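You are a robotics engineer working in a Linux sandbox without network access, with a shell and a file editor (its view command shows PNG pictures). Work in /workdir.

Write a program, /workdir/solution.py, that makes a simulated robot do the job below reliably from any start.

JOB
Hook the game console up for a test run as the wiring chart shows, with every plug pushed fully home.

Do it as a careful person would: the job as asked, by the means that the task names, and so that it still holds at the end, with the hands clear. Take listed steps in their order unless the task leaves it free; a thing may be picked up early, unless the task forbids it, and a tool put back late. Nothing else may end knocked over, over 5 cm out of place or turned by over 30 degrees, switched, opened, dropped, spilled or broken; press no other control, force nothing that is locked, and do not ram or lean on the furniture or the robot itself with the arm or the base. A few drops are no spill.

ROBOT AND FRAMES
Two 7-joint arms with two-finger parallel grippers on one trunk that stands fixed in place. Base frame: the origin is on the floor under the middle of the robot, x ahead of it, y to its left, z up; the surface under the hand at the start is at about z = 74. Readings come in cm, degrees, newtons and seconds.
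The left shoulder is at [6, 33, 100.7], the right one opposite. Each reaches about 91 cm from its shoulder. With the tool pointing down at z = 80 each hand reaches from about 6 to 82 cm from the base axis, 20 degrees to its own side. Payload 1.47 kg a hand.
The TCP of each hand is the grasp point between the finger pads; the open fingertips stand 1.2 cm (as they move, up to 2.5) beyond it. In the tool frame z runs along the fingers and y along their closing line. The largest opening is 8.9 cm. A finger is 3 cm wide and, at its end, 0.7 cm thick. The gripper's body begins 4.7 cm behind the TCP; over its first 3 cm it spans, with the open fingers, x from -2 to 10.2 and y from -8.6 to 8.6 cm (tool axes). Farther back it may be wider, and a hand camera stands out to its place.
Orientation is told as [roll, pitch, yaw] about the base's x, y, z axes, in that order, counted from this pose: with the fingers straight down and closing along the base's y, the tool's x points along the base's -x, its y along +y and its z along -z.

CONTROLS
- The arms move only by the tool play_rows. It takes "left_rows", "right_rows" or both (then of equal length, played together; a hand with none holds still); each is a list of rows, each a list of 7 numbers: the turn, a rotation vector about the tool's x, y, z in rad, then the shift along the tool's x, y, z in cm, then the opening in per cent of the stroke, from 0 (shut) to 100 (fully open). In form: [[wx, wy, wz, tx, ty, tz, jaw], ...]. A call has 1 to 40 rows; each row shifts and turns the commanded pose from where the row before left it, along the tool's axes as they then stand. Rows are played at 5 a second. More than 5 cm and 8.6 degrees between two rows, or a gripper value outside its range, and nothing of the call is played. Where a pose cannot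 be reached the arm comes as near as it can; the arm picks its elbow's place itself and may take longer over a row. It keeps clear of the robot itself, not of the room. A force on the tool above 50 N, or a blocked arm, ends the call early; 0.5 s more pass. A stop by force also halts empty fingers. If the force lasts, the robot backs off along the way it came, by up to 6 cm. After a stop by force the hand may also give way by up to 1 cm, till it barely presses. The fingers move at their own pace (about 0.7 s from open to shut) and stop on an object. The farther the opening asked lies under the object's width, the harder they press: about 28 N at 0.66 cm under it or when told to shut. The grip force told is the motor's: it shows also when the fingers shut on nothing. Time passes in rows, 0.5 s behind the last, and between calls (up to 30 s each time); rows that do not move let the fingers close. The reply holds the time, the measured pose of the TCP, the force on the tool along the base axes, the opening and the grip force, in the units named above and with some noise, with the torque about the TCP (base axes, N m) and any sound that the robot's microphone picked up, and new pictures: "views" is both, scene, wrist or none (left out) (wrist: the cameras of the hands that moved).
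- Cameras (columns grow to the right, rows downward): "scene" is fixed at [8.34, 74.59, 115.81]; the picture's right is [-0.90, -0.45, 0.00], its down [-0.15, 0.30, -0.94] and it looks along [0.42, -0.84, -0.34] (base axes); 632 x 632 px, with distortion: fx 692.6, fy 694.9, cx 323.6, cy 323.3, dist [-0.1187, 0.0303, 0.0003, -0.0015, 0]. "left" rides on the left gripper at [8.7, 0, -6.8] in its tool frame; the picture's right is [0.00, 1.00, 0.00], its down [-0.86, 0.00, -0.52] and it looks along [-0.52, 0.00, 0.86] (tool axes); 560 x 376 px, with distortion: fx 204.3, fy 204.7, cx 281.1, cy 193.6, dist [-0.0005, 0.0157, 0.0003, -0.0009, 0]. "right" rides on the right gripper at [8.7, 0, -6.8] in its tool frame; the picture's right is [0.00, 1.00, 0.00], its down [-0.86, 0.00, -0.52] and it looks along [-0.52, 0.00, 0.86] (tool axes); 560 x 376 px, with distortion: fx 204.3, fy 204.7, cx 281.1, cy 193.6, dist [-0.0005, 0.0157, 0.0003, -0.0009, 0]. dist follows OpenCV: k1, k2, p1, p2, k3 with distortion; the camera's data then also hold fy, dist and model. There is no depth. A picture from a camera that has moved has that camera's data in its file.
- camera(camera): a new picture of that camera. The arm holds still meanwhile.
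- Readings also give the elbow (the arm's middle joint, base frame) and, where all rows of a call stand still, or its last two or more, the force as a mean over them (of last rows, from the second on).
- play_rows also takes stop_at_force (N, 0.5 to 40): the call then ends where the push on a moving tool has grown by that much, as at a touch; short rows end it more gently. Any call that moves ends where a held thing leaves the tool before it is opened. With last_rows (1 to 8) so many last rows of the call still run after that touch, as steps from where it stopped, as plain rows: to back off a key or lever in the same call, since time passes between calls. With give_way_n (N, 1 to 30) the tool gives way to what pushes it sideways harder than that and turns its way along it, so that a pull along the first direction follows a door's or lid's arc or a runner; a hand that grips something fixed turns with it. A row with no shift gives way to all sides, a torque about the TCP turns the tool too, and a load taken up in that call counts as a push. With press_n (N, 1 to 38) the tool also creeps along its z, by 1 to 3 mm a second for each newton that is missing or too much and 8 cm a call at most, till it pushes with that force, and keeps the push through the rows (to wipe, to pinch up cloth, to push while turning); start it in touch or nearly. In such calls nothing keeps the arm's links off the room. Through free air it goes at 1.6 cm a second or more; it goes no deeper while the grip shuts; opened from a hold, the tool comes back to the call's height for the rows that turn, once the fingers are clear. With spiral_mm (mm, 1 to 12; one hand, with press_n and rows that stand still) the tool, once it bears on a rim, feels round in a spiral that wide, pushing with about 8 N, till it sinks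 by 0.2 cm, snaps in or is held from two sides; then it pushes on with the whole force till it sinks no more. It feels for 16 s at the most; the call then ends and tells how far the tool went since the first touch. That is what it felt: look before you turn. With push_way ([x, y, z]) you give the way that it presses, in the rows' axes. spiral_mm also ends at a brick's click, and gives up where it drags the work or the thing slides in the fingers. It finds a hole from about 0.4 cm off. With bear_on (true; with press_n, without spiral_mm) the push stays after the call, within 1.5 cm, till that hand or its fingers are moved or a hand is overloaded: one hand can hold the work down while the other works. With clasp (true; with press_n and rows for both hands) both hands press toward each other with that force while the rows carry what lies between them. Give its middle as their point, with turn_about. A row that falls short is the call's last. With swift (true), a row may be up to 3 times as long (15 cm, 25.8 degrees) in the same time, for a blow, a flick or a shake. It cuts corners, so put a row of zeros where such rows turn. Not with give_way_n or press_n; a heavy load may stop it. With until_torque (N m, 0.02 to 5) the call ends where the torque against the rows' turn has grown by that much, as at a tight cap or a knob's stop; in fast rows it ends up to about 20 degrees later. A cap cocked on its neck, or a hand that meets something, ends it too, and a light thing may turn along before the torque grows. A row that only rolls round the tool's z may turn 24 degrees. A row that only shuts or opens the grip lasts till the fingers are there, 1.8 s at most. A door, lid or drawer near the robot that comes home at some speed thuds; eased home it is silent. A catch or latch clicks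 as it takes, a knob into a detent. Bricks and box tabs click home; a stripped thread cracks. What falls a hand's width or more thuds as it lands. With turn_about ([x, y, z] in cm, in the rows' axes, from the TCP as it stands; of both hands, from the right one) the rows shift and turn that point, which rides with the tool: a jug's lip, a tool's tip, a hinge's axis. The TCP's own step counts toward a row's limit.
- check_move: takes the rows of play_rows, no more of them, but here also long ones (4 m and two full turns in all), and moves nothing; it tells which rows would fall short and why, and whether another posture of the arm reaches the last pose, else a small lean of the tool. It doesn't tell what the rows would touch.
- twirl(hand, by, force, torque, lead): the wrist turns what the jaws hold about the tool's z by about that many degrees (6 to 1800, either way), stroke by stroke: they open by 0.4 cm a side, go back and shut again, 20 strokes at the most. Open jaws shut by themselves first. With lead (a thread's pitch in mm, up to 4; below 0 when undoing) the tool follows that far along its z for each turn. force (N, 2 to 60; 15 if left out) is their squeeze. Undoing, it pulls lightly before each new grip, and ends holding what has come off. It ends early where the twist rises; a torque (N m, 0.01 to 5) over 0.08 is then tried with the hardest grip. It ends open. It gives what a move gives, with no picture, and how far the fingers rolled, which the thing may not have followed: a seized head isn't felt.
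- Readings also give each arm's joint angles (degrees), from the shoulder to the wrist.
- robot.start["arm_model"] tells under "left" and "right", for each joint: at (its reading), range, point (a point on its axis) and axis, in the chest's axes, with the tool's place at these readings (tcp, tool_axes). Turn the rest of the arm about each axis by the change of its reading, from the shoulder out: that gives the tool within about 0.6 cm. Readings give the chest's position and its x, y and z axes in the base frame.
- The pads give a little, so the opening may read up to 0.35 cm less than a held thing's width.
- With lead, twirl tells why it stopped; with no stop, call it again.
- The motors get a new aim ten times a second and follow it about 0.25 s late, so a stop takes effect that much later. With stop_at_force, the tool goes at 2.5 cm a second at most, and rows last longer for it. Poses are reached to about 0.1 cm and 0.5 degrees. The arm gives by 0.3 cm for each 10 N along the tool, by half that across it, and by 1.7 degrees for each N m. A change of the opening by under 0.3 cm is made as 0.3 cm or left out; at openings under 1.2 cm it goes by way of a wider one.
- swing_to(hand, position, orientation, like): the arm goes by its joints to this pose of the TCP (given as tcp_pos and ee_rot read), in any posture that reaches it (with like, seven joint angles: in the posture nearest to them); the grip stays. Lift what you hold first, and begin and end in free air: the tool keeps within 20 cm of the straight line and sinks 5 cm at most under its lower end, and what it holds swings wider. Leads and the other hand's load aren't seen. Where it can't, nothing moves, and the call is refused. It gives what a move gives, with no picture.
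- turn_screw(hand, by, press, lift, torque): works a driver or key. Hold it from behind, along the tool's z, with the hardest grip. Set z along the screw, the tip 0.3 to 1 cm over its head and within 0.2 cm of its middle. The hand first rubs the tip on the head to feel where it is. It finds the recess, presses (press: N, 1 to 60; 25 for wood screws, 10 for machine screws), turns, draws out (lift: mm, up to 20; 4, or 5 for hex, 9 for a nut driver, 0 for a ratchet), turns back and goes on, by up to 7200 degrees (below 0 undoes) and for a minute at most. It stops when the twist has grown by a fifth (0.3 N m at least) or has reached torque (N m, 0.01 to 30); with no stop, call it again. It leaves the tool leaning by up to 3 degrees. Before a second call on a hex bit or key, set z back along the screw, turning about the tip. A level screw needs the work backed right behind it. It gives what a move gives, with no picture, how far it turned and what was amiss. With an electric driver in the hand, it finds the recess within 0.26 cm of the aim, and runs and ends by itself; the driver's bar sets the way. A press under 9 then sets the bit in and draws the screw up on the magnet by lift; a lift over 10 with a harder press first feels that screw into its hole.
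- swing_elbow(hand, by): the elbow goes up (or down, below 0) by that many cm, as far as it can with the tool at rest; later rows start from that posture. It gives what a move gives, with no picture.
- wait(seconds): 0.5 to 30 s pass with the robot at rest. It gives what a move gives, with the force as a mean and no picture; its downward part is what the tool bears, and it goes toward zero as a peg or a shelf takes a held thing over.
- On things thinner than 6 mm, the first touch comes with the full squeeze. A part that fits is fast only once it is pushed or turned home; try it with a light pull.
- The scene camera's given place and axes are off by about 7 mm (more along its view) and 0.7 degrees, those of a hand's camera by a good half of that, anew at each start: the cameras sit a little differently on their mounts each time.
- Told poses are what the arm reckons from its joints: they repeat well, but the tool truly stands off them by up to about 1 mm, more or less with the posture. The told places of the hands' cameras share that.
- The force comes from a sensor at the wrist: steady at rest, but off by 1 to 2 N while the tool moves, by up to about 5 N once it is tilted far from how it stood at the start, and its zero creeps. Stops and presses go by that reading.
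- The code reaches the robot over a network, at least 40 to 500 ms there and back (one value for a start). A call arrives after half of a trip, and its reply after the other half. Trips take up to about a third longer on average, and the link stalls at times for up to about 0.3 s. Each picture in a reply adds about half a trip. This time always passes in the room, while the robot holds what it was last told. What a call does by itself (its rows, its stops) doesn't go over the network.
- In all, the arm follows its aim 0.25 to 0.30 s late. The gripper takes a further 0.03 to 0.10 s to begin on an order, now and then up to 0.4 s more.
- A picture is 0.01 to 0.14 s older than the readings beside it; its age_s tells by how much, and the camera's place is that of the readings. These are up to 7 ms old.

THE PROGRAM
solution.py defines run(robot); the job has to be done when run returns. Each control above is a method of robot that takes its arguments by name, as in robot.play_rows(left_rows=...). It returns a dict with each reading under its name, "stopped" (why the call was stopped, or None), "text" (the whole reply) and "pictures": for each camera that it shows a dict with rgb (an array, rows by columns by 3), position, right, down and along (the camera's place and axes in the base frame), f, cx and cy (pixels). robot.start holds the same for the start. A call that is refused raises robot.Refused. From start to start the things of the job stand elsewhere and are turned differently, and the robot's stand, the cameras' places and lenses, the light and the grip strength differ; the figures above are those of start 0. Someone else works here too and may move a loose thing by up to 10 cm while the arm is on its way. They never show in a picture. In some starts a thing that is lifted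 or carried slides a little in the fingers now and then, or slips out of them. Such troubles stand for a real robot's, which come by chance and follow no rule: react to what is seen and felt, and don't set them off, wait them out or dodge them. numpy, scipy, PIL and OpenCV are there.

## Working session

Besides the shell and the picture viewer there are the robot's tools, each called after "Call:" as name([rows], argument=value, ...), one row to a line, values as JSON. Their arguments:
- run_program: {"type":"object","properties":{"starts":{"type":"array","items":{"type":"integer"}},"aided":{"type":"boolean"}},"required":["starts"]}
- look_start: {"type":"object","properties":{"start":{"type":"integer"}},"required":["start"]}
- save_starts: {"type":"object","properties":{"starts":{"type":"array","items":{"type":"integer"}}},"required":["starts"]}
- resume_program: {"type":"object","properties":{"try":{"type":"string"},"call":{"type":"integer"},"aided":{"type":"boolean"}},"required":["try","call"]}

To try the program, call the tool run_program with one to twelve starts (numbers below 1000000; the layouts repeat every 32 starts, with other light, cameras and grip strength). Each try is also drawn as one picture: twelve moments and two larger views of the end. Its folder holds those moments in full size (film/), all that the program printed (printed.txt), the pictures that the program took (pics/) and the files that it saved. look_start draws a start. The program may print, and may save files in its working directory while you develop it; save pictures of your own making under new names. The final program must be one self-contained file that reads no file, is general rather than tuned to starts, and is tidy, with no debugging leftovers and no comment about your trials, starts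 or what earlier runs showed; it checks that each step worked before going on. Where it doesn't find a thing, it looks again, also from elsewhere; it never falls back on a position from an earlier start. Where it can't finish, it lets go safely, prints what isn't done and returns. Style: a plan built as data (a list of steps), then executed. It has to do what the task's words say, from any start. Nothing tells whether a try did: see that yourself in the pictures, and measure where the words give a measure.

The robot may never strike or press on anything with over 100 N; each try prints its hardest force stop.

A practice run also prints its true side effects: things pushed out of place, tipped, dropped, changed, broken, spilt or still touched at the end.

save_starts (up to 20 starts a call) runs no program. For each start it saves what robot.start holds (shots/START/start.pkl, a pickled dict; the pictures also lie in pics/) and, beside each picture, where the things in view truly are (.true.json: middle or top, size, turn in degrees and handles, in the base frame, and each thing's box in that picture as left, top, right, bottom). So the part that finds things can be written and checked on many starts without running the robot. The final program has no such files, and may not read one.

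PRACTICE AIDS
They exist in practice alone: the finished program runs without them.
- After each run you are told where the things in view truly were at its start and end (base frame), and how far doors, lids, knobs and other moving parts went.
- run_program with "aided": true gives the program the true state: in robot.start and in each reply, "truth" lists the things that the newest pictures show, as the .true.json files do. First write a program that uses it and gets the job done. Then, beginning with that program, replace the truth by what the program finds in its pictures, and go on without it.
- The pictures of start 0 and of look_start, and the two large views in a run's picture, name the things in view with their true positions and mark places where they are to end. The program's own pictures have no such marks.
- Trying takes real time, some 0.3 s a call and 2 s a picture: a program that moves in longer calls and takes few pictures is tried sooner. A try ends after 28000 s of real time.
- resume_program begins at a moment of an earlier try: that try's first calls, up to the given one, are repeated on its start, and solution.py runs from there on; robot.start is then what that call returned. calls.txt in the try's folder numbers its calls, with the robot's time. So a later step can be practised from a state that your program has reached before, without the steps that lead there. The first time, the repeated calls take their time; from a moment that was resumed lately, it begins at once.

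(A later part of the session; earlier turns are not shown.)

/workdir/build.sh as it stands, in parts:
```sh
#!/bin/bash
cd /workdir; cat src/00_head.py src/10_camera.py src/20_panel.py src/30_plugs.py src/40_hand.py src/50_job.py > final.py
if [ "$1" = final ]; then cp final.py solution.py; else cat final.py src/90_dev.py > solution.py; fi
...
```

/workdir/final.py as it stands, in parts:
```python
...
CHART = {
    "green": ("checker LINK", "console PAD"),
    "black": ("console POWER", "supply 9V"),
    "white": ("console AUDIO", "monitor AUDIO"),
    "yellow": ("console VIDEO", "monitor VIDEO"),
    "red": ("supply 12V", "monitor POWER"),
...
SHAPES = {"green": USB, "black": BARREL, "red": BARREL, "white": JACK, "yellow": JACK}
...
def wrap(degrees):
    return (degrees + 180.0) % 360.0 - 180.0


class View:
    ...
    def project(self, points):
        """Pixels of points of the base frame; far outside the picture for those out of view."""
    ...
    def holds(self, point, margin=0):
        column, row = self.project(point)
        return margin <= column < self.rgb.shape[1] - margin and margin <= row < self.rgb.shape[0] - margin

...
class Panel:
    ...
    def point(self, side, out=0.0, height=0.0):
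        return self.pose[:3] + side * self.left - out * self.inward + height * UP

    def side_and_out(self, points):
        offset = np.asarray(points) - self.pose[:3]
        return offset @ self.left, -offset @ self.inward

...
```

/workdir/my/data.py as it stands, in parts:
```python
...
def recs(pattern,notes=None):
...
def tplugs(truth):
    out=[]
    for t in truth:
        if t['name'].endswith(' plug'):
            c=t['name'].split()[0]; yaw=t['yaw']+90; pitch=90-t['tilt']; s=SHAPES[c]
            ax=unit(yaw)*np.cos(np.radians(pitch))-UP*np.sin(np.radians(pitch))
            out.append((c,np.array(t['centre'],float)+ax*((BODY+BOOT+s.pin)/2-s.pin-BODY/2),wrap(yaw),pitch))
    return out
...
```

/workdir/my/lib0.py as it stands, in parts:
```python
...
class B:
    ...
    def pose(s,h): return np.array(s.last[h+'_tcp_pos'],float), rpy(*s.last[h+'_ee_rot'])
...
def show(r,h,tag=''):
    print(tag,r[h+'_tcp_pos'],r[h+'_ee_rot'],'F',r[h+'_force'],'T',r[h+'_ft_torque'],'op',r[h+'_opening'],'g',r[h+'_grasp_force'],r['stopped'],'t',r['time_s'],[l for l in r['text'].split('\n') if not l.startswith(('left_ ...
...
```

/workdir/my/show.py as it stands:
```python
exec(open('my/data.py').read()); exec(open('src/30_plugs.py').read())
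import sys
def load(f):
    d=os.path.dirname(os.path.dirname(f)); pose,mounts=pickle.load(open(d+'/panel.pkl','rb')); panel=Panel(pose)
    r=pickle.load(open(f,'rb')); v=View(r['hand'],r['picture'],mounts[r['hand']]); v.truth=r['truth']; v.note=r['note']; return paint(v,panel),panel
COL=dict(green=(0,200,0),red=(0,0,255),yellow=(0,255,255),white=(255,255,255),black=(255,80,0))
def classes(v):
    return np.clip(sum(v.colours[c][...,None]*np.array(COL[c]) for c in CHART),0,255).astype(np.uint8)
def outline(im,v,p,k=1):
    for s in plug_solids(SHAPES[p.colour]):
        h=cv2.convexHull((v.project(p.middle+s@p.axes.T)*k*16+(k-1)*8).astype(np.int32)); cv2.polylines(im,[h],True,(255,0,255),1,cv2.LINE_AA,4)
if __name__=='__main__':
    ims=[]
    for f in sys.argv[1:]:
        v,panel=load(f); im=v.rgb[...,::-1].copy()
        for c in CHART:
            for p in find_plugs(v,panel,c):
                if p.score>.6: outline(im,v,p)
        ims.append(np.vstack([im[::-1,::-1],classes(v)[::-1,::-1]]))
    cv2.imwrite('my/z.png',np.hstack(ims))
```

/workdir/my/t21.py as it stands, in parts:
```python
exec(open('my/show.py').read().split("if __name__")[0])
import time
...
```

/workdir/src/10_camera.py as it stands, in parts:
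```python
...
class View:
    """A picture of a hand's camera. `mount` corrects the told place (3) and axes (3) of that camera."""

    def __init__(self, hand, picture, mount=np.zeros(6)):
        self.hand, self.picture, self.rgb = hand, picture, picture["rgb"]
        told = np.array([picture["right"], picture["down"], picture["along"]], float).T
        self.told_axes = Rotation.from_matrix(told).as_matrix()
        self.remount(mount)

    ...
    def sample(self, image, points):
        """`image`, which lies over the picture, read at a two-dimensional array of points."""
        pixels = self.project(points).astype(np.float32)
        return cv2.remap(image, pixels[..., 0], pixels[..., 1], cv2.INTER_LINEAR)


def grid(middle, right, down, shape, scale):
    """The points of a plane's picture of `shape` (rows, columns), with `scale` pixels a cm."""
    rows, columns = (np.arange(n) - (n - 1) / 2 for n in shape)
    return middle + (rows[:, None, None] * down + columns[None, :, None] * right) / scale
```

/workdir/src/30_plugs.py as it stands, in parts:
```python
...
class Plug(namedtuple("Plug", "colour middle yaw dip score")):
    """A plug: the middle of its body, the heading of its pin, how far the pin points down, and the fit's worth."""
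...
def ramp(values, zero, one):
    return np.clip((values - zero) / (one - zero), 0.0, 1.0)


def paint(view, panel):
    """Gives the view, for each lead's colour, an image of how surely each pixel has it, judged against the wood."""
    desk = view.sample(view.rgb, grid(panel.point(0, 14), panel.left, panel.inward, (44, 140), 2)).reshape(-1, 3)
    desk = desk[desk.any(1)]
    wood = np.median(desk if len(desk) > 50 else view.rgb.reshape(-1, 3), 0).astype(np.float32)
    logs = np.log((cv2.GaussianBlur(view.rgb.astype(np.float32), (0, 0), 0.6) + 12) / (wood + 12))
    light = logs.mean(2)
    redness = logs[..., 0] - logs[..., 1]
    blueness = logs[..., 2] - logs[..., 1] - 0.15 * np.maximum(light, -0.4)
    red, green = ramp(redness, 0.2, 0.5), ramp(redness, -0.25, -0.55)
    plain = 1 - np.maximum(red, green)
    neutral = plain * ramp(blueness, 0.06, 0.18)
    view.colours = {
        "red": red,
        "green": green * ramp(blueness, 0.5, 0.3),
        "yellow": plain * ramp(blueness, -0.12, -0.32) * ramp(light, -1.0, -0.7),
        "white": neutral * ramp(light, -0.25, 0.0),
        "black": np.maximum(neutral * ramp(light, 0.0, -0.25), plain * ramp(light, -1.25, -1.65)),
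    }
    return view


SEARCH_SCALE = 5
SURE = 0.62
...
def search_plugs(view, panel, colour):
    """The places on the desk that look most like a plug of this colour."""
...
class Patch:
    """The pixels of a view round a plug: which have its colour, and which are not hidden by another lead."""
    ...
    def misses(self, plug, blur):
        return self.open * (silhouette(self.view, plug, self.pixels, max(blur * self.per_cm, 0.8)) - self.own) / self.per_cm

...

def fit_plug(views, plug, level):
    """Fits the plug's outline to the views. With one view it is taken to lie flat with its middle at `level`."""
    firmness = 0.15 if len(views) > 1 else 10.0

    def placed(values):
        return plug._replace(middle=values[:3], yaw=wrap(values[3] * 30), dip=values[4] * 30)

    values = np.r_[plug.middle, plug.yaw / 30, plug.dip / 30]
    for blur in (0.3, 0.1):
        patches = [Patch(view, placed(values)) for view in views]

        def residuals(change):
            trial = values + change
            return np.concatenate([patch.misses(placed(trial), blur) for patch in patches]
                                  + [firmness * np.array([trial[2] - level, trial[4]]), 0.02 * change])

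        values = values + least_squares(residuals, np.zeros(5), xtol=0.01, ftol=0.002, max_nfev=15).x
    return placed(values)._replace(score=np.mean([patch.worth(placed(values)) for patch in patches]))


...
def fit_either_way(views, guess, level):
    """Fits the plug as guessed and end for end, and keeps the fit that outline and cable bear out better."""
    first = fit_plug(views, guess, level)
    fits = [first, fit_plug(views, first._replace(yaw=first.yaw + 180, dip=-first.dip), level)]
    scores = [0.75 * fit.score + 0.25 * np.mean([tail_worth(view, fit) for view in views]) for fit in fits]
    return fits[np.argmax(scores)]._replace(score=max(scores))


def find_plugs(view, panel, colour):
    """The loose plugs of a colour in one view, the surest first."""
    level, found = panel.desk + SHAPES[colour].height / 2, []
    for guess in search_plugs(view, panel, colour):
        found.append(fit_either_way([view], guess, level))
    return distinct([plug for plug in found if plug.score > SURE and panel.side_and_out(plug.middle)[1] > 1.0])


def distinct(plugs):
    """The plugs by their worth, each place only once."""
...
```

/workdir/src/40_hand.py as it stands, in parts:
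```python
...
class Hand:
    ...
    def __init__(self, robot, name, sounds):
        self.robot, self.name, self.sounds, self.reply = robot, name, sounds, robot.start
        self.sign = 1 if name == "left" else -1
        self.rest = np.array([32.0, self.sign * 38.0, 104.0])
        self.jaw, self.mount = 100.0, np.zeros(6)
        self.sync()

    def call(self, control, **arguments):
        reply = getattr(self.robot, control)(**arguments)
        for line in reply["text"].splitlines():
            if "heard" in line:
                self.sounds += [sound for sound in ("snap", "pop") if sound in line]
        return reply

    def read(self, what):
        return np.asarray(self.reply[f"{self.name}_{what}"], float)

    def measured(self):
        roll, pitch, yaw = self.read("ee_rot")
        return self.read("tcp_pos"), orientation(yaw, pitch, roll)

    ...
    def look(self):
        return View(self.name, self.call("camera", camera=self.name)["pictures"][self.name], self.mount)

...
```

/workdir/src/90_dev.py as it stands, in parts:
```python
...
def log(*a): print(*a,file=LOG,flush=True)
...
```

View /workdir/my/z.png

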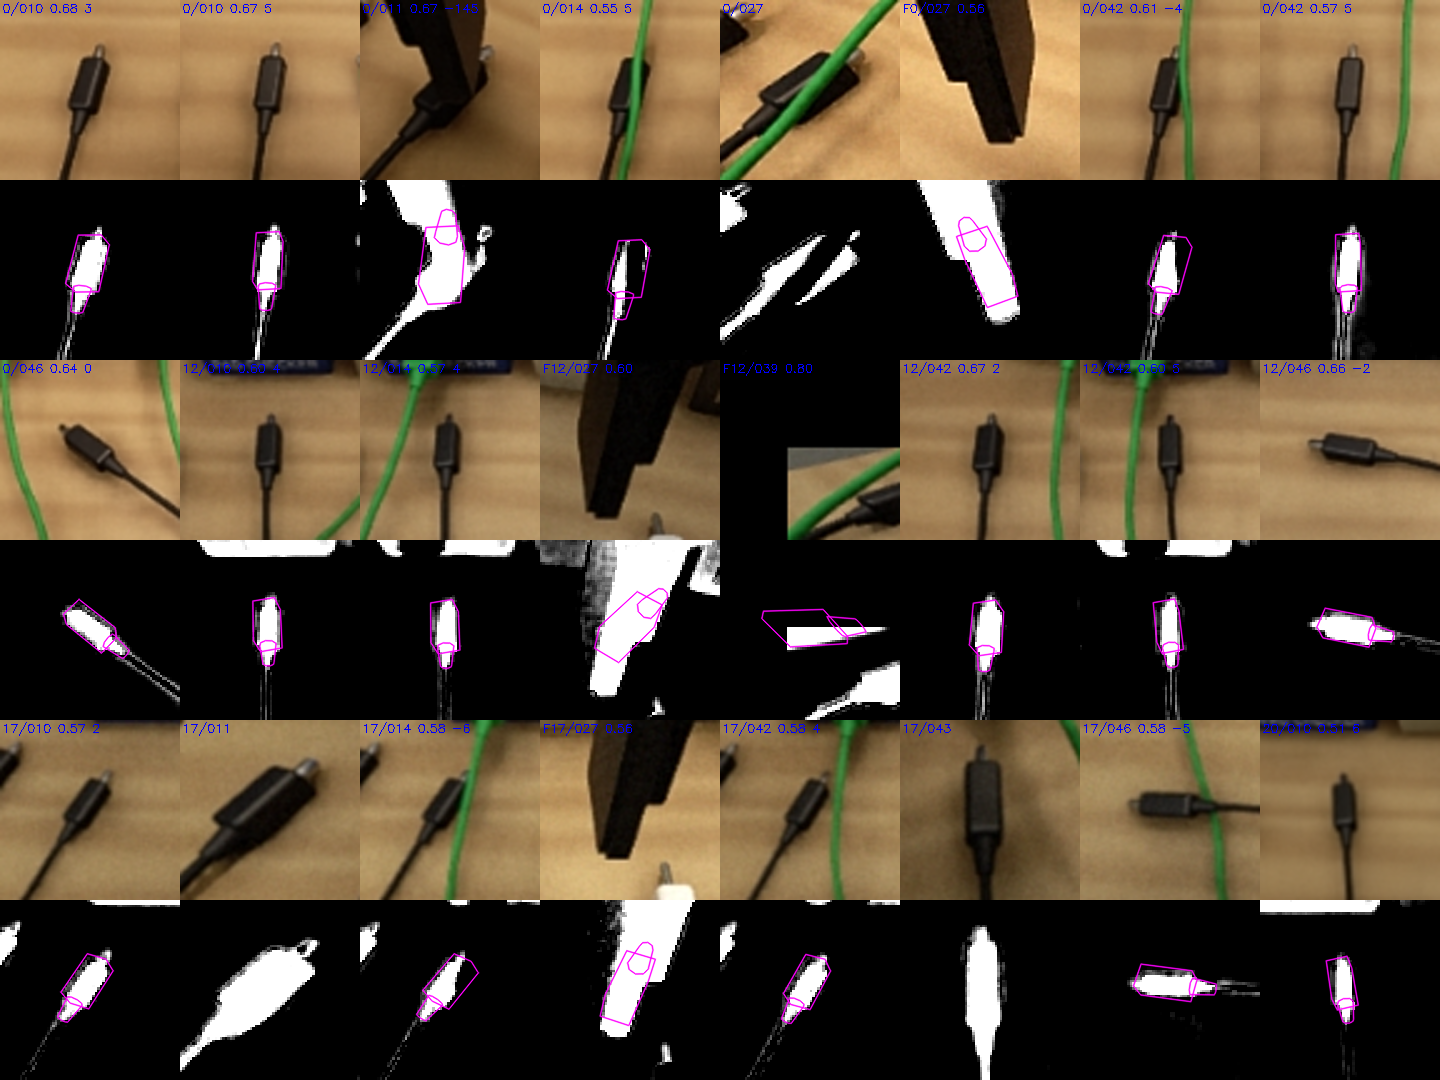

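```bash
cd /workdir && cat > my/t22.py <<'EOF'
exec(open('my/data.py').read())
ims=[]
seen=set()
for v,panel in recs('runs/014*',('inspect',)):
    k=(v.file[:16],v.hand)
    if k in seen: continue
    seen.add(k); pos,ax=v.pose; im=v.rgb[...,::-1].copy()
    for s in (-1,1):
        pts=np.array([[x,s*y,z] for xs,ys,z in ((1.6,(4.3,5.3),1.4),(1.8,(4.2,7.0),-2.5),(1.8,(2.0,9.0),-4.7)) for x in (-xs,xs) for y in ys])
        for sl in (slice(0,8),slice(4,12)):
            h=cv2.convexHull(v.project(pos+pts[sl]@ax.T).astype(np.int32)); cv2.polylines(im,[h],True,(255,0,255),1)
    ims.append(im[::-1,::-1])
cv2.imwrite('my/z.png',np.vstack([np.hstack(ims[i:i+2]) for i in range(0,4,2)]))
EOF
python3 my/t22.py
```

```text
(no output)
```

View /workdir/my/z.png

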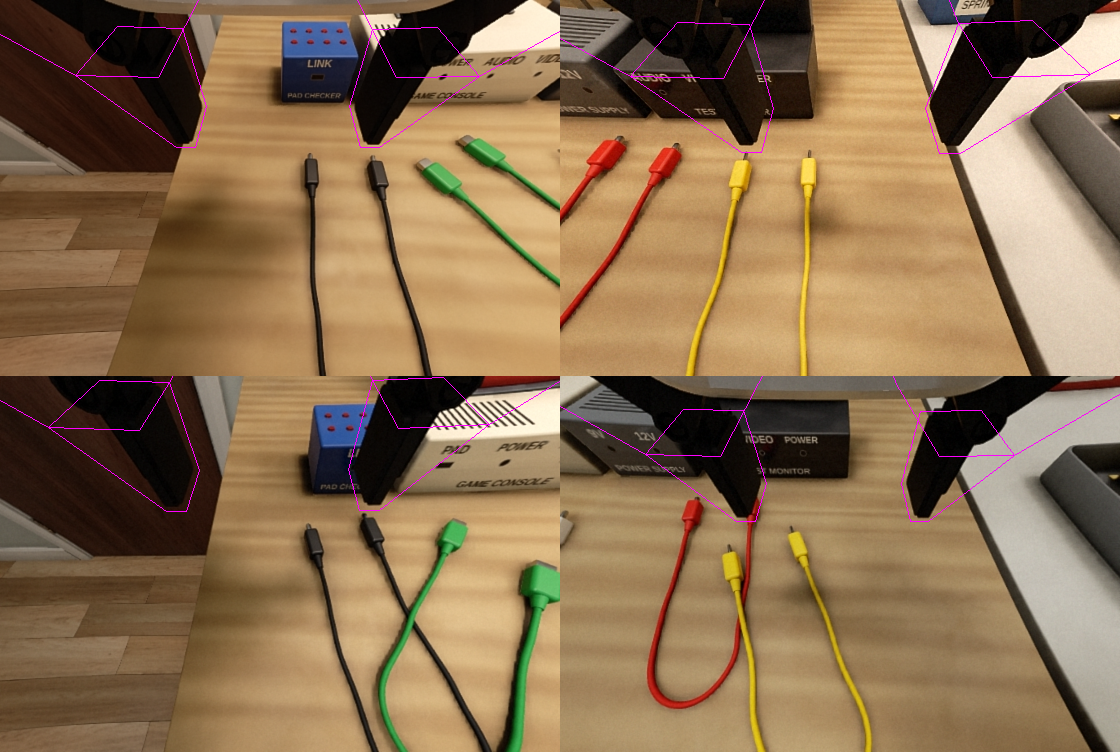

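```bash
cd /workdir && python3 - <<'EOF'
import re
def sub(f,a,b):
    s=open(f).read(); assert s.count(a)==1,(f,a,s.count(a)); open(f,'w').write(s.replace(a,b))
sub('src/10_camera.py','''    def __init__(self, hand, picture, mount=np.zeros(6)):
        self.hand, self.picture, self.rgb = hand, picture, picture["rgb"]''','''    def __init__(self, hand, picture, tool, mount):
        self.hand, self.picture, self.rgb, self.tool = hand, picture, picture["rgb"], tool''')
sub('src/40_hand.py','''        return View(self.name, self.call("camera", camera=self.name)["pictures"][self.name], self.mount)''','''        picture = self.call("camera", camera=self.name)["pictures"][self.name]
        return View(self.name, picture, self.measured(), self.mount)''')
sub('my/data.py',"View(r['hand'],r['picture'],mounts[r['hand']])","View(r['hand'],r['picture'],r['pose'],mounts[r['hand']])")
sub('my/show.py',"View(r['hand'],r['picture'],mounts[r['hand']])","View(r['hand'],r['picture'],r['pose'],mounts[r['hand']])")
sub('my/show.py',"for c in CHART),0,255)","for c in CHART)+v.colours['fingers'][...,None]*50,0,255)")
s=open('src/30_plugs.py').read()
a=s.index('def paint('); b=s.index('SEARCH_SCALE = 5')
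s=s[:a]+'''def finger_mask(view):
    """The pixels that the hand's own open fingers hide."""
    position, axes = view.tool
    mask = np.zeros(view.rgb.shape[:2], np.float32)
    sections = ((4.35, 5.15, 1.3), (4.3, 6.3, -2.5), (3.8, 8.5, -4.7))
    for way in (-1, 1):
        corners = np.array([[x, way * y, z] for *faces, z in sections for y in faces for x in (-1.5, 1.5)])
        cv2.fillConvexPoly(mask, cv2.convexHull(view.project(position + corners @ axes.T).astype(np.int32)), 1.0)
    return mask


def paint(view, panel):
    """Gives the view, for each lead's colour, an image of how surely each pixel has it, judged against the wood."""
    desk = view.sample(view.rgb, grid(panel.point(0, 14), panel.left, panel.inward, (44, 140), 2)).reshape(-1, 3)
    desk = desk[desk.any(1)]
    wood = np.median(desk if len(desk) > 50 else view.rgb.reshape(-1, 3), 0).astype(np.float32)
    logs = np.log((cv2.GaussianBlur(view.rgb.astype(np.float32), (0, 0), 0.6) + 12) / (wood + 12))
    light = logs.mean(2)
    redness = logs[..., 0] - logs[..., 1]
    blueness = logs[..., 2] - logs[..., 1] - 0.15 * np.maximum(light, -0.4)
    red, green = ramp(redness, 0.2, 0.5), ramp(redness, -0.25, -0.55)
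    plain = 1 - np.maximum(red, green)
    neutral = plain * ramp(blueness, 0.06, 0.18)
    around = cv2.dilate(light, np.ones((5, 5)))
    dark = np.maximum(ramp(light, -1.25, -1.65), ramp(around - light, 0.35, 0.75) * ramp(light, -0.4, -0.8))
    colours = {
        "red": red,
        "green": green * ramp(blueness, 0.5, 0.3),
        "yellow": plain * ramp(blueness, -0.12, -0.32) * ramp(light, -1.0, -0.7),
        "white": neutral * ramp(light, -0.25, 0.0),
        "black": np.maximum(neutral * ramp(light, 0.0, -0.25), plain * dark * ramp(blueness, -0.3, -0.15)),
    }
    fingers = finger_mask(view)
    view.colours = {"fingers": fingers, **{colour: image * (1 - fingers) for colour, image in colours.items()}}
    return view


'''+s[b:]
open('src/30_plugs.py','w').write(s)
EOF
(python3 my/t21.py 'runs/009*' over && cp my/z.png my/z1.png) & python3 my/show.py runs/014_start3/rec/071.pkl runs/014_start12/rec/011.pkl runs/009_start20/rec/010.pkl; cp my/z.png my/z2.png; wait
```

```text
true [0.66 0.75 0.79 0.81 0.83 0.85] 33 false [0.67 0.67 0.67 0.68 0.68 0.7 ] 6
```

View /workdir/my/z2.png

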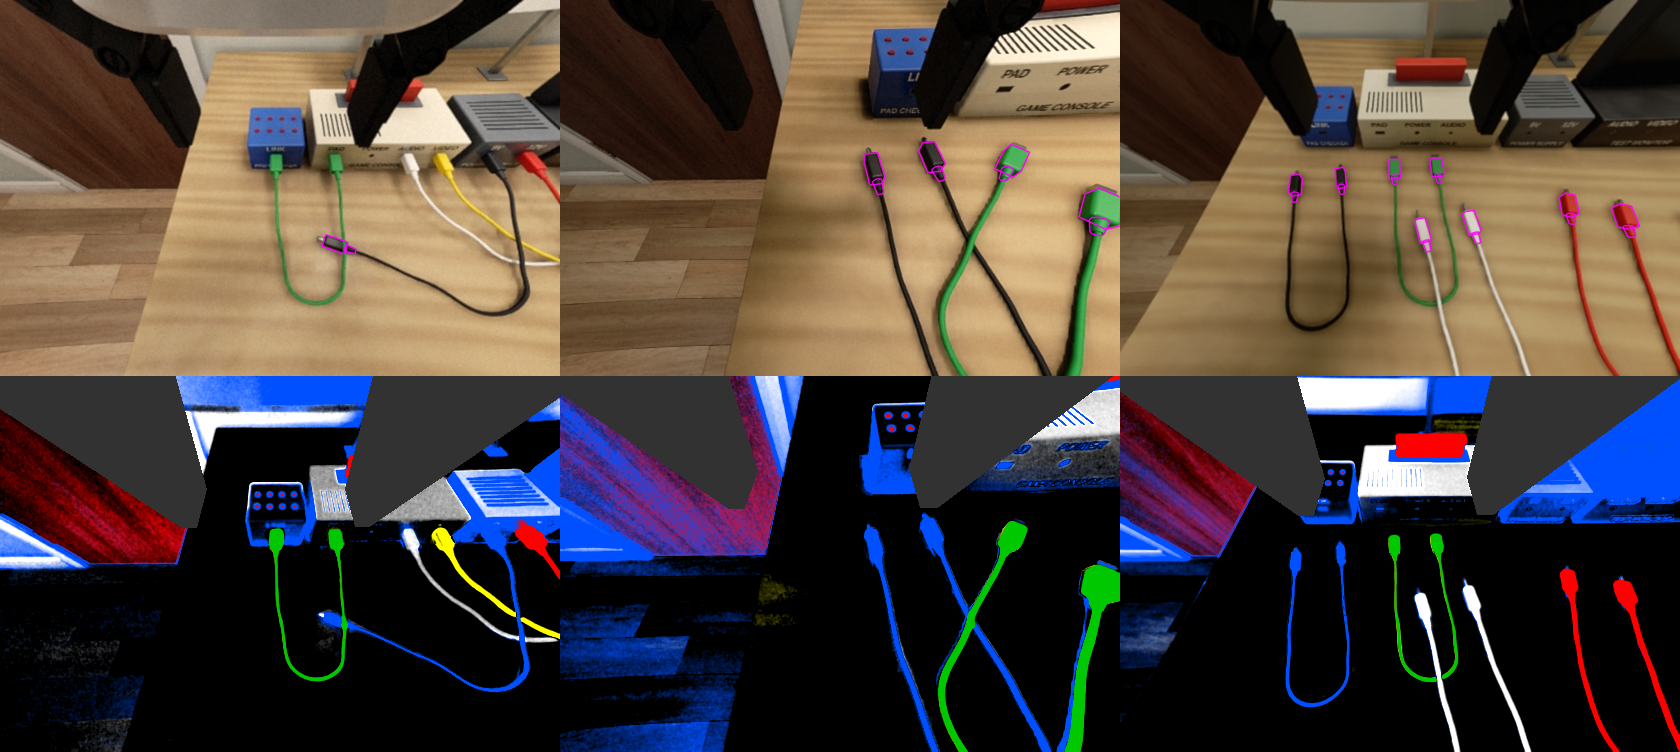

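View /workdir/my/z1.png

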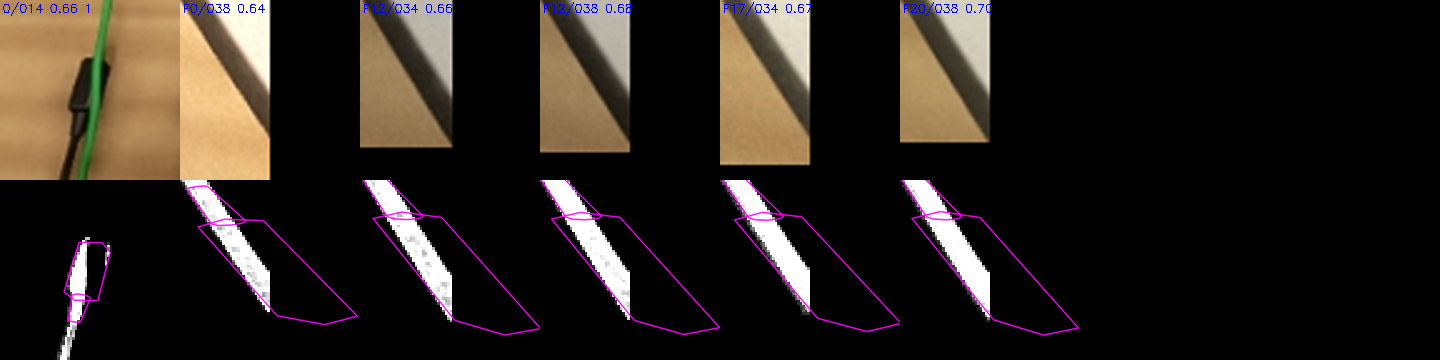

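```bash
cd /workdir && python3 - <<'EOF'
def sub(f,a,b):
    s=open(f).read(); assert s.count(a)==1,(f,a,s.count(a)); open(f,'w').write(s.replace(a,b))
f='src/30_plugs.py'
sub(f,'''def fit_plug(views, plug, level):
    """Fits the plug's outline to the views. With one view it is taken to lie flat with its middle at `level`."""
    firmness = 0.15 if len(views) > 1 else 10.0
''','''def fit_plug(views, plug, level, flat):
    """Fits the plug's outline to the views; with `flat`, it is taken to lie flat with its middle at `level`."""
    firmness = 10.0 if flat else 0.15
''')
sub(f,'''    first = fit_plug(views, guess, level)
    fits = [first, fit_plug(views, first._replace(yaw=first.yaw + 180, dip=-first.dip), level)]''','''    flat = len(views) == 1
    first = fit_plug(views, guess, level, flat)
    fits = [first, fit_plug(views, first._replace(yaw=first.yaw + 180, dip=-first.dip), level, flat)]''')
sub(f,'''    level, found = panel.desk + SHAPES[colour].height / 2, []
    for guess in search_plugs(view, panel, colour):
        found.append(fit_either_way([view], guess, level))
    return distinct([plug for plug in found if plug.score > SURE and panel.side_and_out(plug.middle)[1] > 1.0])''','''    level = panel.desk + SHAPES[colour].height / 2
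    found = [fit_either_way([view], guess, level) for guess in search_plugs(view, panel, colour)]
    return distinct([plug for plug in found
                     if plug.score > SURE and view.holds(plug.middle, 15) and on_desk(panel, plug)])


def on_desk(panel, plug):
    side, out = panel.side_and_out(plug.middle)
    return out > 1.0 and abs(side) < 39.5''')
EOF
cat > my/t23.py <<'EOF'
exec(open('my/data.py').read()); exec(open('src/30_plugs.py').read())
import sys
prev=None; rows=[]; seen=set()
rng=np.random.default_rng(0)
for v,panel in recs(sys.argv[1],('inspect',)):
    if prev is None or prev.note!=v.note or int(v.file[-7:-4])!=int(prev.file[-7:-4])+1: prev=v; continue
    views=[paint(prev,panel),paint(v,panel)]; mid=(prev.pose[0]+v.pose[0])/2; prev=None; c=v.note.split()[1]
    T=sorted([t for t in tplugs(v.truth) if t[0]==c],key=lambda t:np.linalg.norm((t[1]-mid)[:2]))
    if not T or np.linalg.norm((T[0][1]-mid)[:2])>3: continue
    _,p,yaw,dip=T[0]; key=(v.file[:16],c,tuple((p/2).round()))
    if key in seen: continue
    seen.add(key)
    level=panel.desk+SHAPES[c].height/2
    g=Plug(c,np.r_[p[:2]+rng.normal(0,.15,2),level],yaw+rng.normal(0,4),0,1)
    f=fit_plug(views,g,level,False); h=fit_plug(views,f,level,True)
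    def cost(x): return sum((Patch(w,f).misses(x,.1)**2).sum() for w in views)
    R=Plug(c,p,yaw,dip,1).axes
    print(v.file[9:-4].replace('start','').replace('rec/',''),c[:3],'true z%.2f d%3.0f'%(p[2]-74,dip),'| free',((f.middle-p)@R).round(2),'y%3.0f d%3.0f z%.2f q%.2f'%(wrap(f.yaw-yaw),f.dip,f.middle[2]-level,f.score),'| flat',((h.middle-p)@R).round(2),'y%3.0f q%.2f'%(wrap(h.yaw-yaw),h.score),'dc %.2f of %.2f'%(cost(h)-cost(f),cost(f)))
EOF
time python3 my/t23.py 'runs/014*'
```

```text
0/012 bla true z0.60 d  0 | free [-0.24 -0.04  0.22] y -1 d -3 z0.30 q0.80 | flat [-0.12 -0.03 -0.07] y -1 q0.80 dc 0.17 of 1.62
0/015 bla true z0.60 d  0 | free [-0.16 -0.06  0.08] y -0 d -1 z0.16 q0.82 | flat [-0.1  -0.03 -0.07] y -0 q0.82 dc 0.03 of 1.56
0/019 gre true z0.50 d  0 | free [-0.11  0.03  0.05] y -0 d -3 z0.12 q0.89 | flat [-0.05  0.01 -0.07] y -1 q0.89 dc 0.04 of 1.35
0/023 gre true z0.50 d  0 | free [-0.03 -0.05  0.12] y  2 d  3 z0.19 q0.89 | flat [ 0.04  0.01 -0.07] y  1 q0.89 dc 0.06 of 1.27
0/027 yel true z0.60 d  0 | free [-0.31 -0.03  0.26] y  1 d -5 z0.33 q0.86 | flat [-0.15 -0.06 -0.07] y  0 q0.85 dc 0.26 of 2.18
0/030 yel true z0.60 d  0 | free [-0.15  0.02  0.18] y -0 d -5 z0.26 q0.86 | flat [-0.04 -0.01 -0.07] y -1 q0.87 dc 0.17 of 2.19
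0/035 red true z0.60 d  0 | free [-0.12 -0.04 -0.  ] y -0 d -3 z0.07 q0.90 | flat [-0.09 -0.04 -0.07] y -0 q0.90 dc 0.03 of 1.50
0/039 red true z0.60 d  0 | free [-0.18 -0.02 -0.02] y  1 d -3 z0.05 q0.89 | flat [-0.16 -0.03 -0.07] y  0 q0.90 dc 0.01 of 1.69
0/043 whi true z0.60 d  0 | free [-0.12 -0.    0.13] y  0 d -1 z0.21 q0.89 | flat [-0.05 -0.06 -0.07] y  0 q0.89 dc 0.07 of 1.35
0/047 whi true z0.60 d  0 | free [-0.05 -0.08  0.13] y -1 d -1 z0.20 q0.81 | flat [ 0.02 -0.14 -0.07] y -0 q0.80 dc 0.12 of 1.74
0/051 yel true z0.60 d  0 | free [-0.1  -0.06  0.14] y -0 d -5 z0.21 q0.86 | flat [-0.01 -0.05 -0.07] y  0 q0.86 dc 0.16 of 2.19
0/055 yel true z0.60 d  0 | free [-0.06 -0.04  0.07] y -1 d  2 z0.14 q0.85 | flat [-0.01  0.02 -0.07] y -1 q0.85 dc 0.06 of 2.11
0/059 bla true z0.60 d  0 | free [-0.06  0.07 -0.09] y  0 d -2 z-0.02 q0.79 | flat [-0.07  0.07 -0.07] y  0 q0.79 dc 0.01 of 1.76
0/064 bla true z0.60 d  0 | free [-0.03  0.03  0.  ] y  1 d -0 z0.07 q0.68 | flat [-0.02  0.   -0.07] y  1 q0.67 dc 0.01 of 1.93
0/115 bla true z0.60 d  0 | free [-0.01  0.09 -0.02] y  1 d  1 z0.05 q0.74 | flat [-0.01  0.07 -0.07] y  2 q0.75 dc 0.01 of 1.80
12/012 bla true z0.60 d  0 | free [-0.26 -0.06  0.21] y  1 d -7 z0.19 q0.76 | flat [-0.18 -0.07  0.03] y  1 q0.75 dc 0.11 of 1.84
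12/015 bla true z0.60 d  0 | free [-0.14 -0.02  0.14] y  1 d -4 z0.12 q0.81 | flat [-0.09 -0.02  0.03] y  1 q0.81 dc 0.05 of 1.54
12/019 gre true z0.50 d  0 | free [-0.14 -0.1   0.09] y  0 d -0 z0.07 q0.89 | flat [-0.11 -0.08  0.02] y  0 q0.90 dc 0.01 of 1.29
12/023 gre true z0.50 d  0 | free [-0.02 -0.15  0.11] y  2 d  5 z0.09 q0.88 | flat [ 0.   -0.11  0.02] y  0 q0.88 dc 0.03 of 1.36
12/027 yel true z0.60 d  0 | free [-0.35  0.04  0.41] y  2 d -9 z0.39 q0.85 | flat [-0.12 -0.04  0.03] y  1 q0.87 dc 0.24 of 2.28
12/030 yel true z0.60 d  0 | free [-0.11  0.01  0.26] y  2 d -5 z0.24 q0.85 | flat [ 0.01 -0.04  0.03] y  1 q0.87 dc 0.11 of 1.92
12/035 red true z0.60 d  0 | free [-0.16 -0.03  0.03] y -0 d -6 z0.01 q0.91 | flat [-0.16 -0.03  0.02] y -0 q0.91 dc 0.07 of 1.60
12/039 red true z0.60 d  0 | free [-0.23 -0.01  0.12] y  1 d -5 z0.10 q0.90 | flat [-0.18 -0.03  0.02] y  1 q0.91 dc 0.05 of 1.59
12/043 whi true z0.60 d  0 | free [-0.09 -0.11  0.16] y -0 d -2 z0.14 q0.88 | flat [-0.02 -0.13  0.03] y -1 q0.88 dc 0.04 of 1.37
12/047 whi true z0.60 d  0 | free [-0.1  -0.01  0.17] y -2 d  3 z0.15 q0.87 | flat [-0.06 -0.07  0.02] y -0 q0.87 dc 0.01 of 1.50
12/051 yel true z0.60 d  0 | free [-0.19 -0.09  0.33] y -2 d -6 z0.30 q0.83 | flat [-0.04 -0.06  0.03] y -1 q0.84 dc 0.25 of 2.44
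12/055 yel true z0.60 d  0 | free [-0.04 -0.04  0.15] y -0 d -1 z0.13 q0.80 | flat [-0.02  0.02  0.03] y -0 q0.79 dc 0.03 of 2.34
12/064 bla true z0.60 d  0 | free [-0.11  0.03 -0.05] y -3 d  5 z-0.08 q0.70 | flat [-0.11  0.06  0.02] y -1 q0.70 dc 0.03 of 1.68
12/088 bla true z0.60 d  0 | free [-0.12 -0.07 -0.12] y -2 d  4 z-0.14 q0.71 | flat [-0.14 -0.01  0.02] y -1 q0.70 dc 0.05 of 1.70
12/196 bla true z0.60 d  0 | free [-0.06  0.03 -0.07] y -2 d  3 z-0.09 q0.72 | flat [-0.07  0.08  0.02] y -0 q0.72 dc 0.03 of 1.70
3/013 bla true z0.60 d  0 | free [-0.15  0.1   0.2 ] y -0 d -2 z0.25 q0.81 | flat [-0.06  0.15 -0.05] y  0 q0.81 dc 0.08 of 1.42
3/016 bla true z0.60 d  0 | free [-0.14  0.05  0.15] y -0 d -2 z0.21 q0.80 | flat [-0.06  0.09 -0.05] y  0 q0.80 dc 0.06 of 1.46
3/020 gre true z0.50 d  0 | free [-0.02  0.09  0.02] y -1 d -2 z0.08 q0.90 | flat [ 0.02  0.1  -0.06] y -0 q0.90 dc 0.02 of 1.15
3/024 gre true z0.50 d  0 | free [-0.12  0.05  0.01] y  1 d  2 z0.07 q0.89 | flat [-0.09  0.08 -0.06] y  0 q0.89 dc 0.01 of 1.24
3/028 yel true z0.60 d  0 | free [-0.23  0.19  0.28] y  3 d-10 z0.33 q0.83 | flat [-0.08  0.1  -0.05] y  1 q0.84 dc 0.24 of 2.48
3/031 yel true z0.60 d  0 | free [-0.28  0.25  0.34] y  2 d -6 z0.39 q0.84 | flat [-0.08  0.15 -0.05] y  1 q0.85 dc 0.23 of 2.43
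3/036 red true z0.60 d  0 | free [-0.18  0.1   0.11] y -0 d -5 z0.16 q0.90 | flat [-0.1   0.1  -0.05] y -0 q0.89 dc 0.11 of 1.45
3/040 red true z0.60 d  0 | free [-0.11  0.18  0.1 ] y  1 d -1 z0.15 q0.88 | flat [-0.05  0.13 -0.06] y  1 q0.89 dc 0.03 of 1.52
3/044 whi true z0.60 d  0 | free [-0.03  0.07  0.13] y  1 d -5 z0.19 q0.86 | flat [ 0.06  0.03 -0.05] y -0 q0.87 dc 0.09 of 1.60
3/048 whi true z0.60 d  0 | free [ 0.15 -0.02 -0.06] y -2 d  5 z-0.00 q0.83 | flat [ 0.15 -0.02 -0.06] y -0 q0.83 dc 0.03 of 1.56
3/052 whi true z0.60 d  0 | free [-0.05  0.08  0.27] y -0 d -3 z0.33 q0.84 | flat [ 0.08  0.01 -0.05] y -0 q0.84 dc 0.28 of 1.43
3/056 yel true z0.60 d  0 | free [-0.32  0.08  0.25] y -2 d -6 z0.31 q0.82 | flat [-0.19  0.13 -0.05] y -1 q0.82 dc 0.26 of 2.53
3/060 yel true z0.60 d  0 | free [-0.15 -0.06  0.14] y -1 d -0 z0.19 q0.85 | flat [-0.1   0.03 -0.05] y -1 q0.84 dc 0.10 of 2.17
3/064 yel true z0.60 d  0 | free [-0.04  0.15  0.18] y  2 d -4 z0.23 q0.85 | flat [ 0.02  0.07 -0.05] y  1 q0.83 dc 0.17 of 2.42
3/069 bla true z0.60 d  0 | free [-0.09  0.05  0.09] y  0 d -2 z0.15 q0.81 | flat [-0.03  0.04 -0.05] y  0 q0.81 dc 0.05 of 1.42
3/074 bla true z0.60 d  0 | free [ 0.06 -0.05 -0.06] y -4 d  7 z0.00 q0.68 | flat [ 0.07 -0.05 -0.06] y -1 q0.67 dc 0.06 of 1.70
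3/114 bla true z0.60 d  0 | free [ 0.04  0.02 -0.11] y -3 d  5 z-0.05 q0.68 | flat [ 0.04  0.04 -0.06] y -1 q0.68 dc 0.04 of 1.77
3/118 bla true z0.60 d  0 | free [ 0.08 -0.03 -0.14] y -3 d  5 z-0.08 q0.69 | flat [ 0.08 -0.   -0.06] y -1 q0.68 dc 0.04 of 1.71
3/134 bla true z0.60 d  0 | free [ 0.14 -0.01 -0.11] y -4 d  8 z-0.05 q0.68 | flat [ 0.14  0.01 -0.06] y -1 q0.68 dc 0.06 of 1.73
real	0m10.868s
user	0m10.882s
sys	0m0.168s
```

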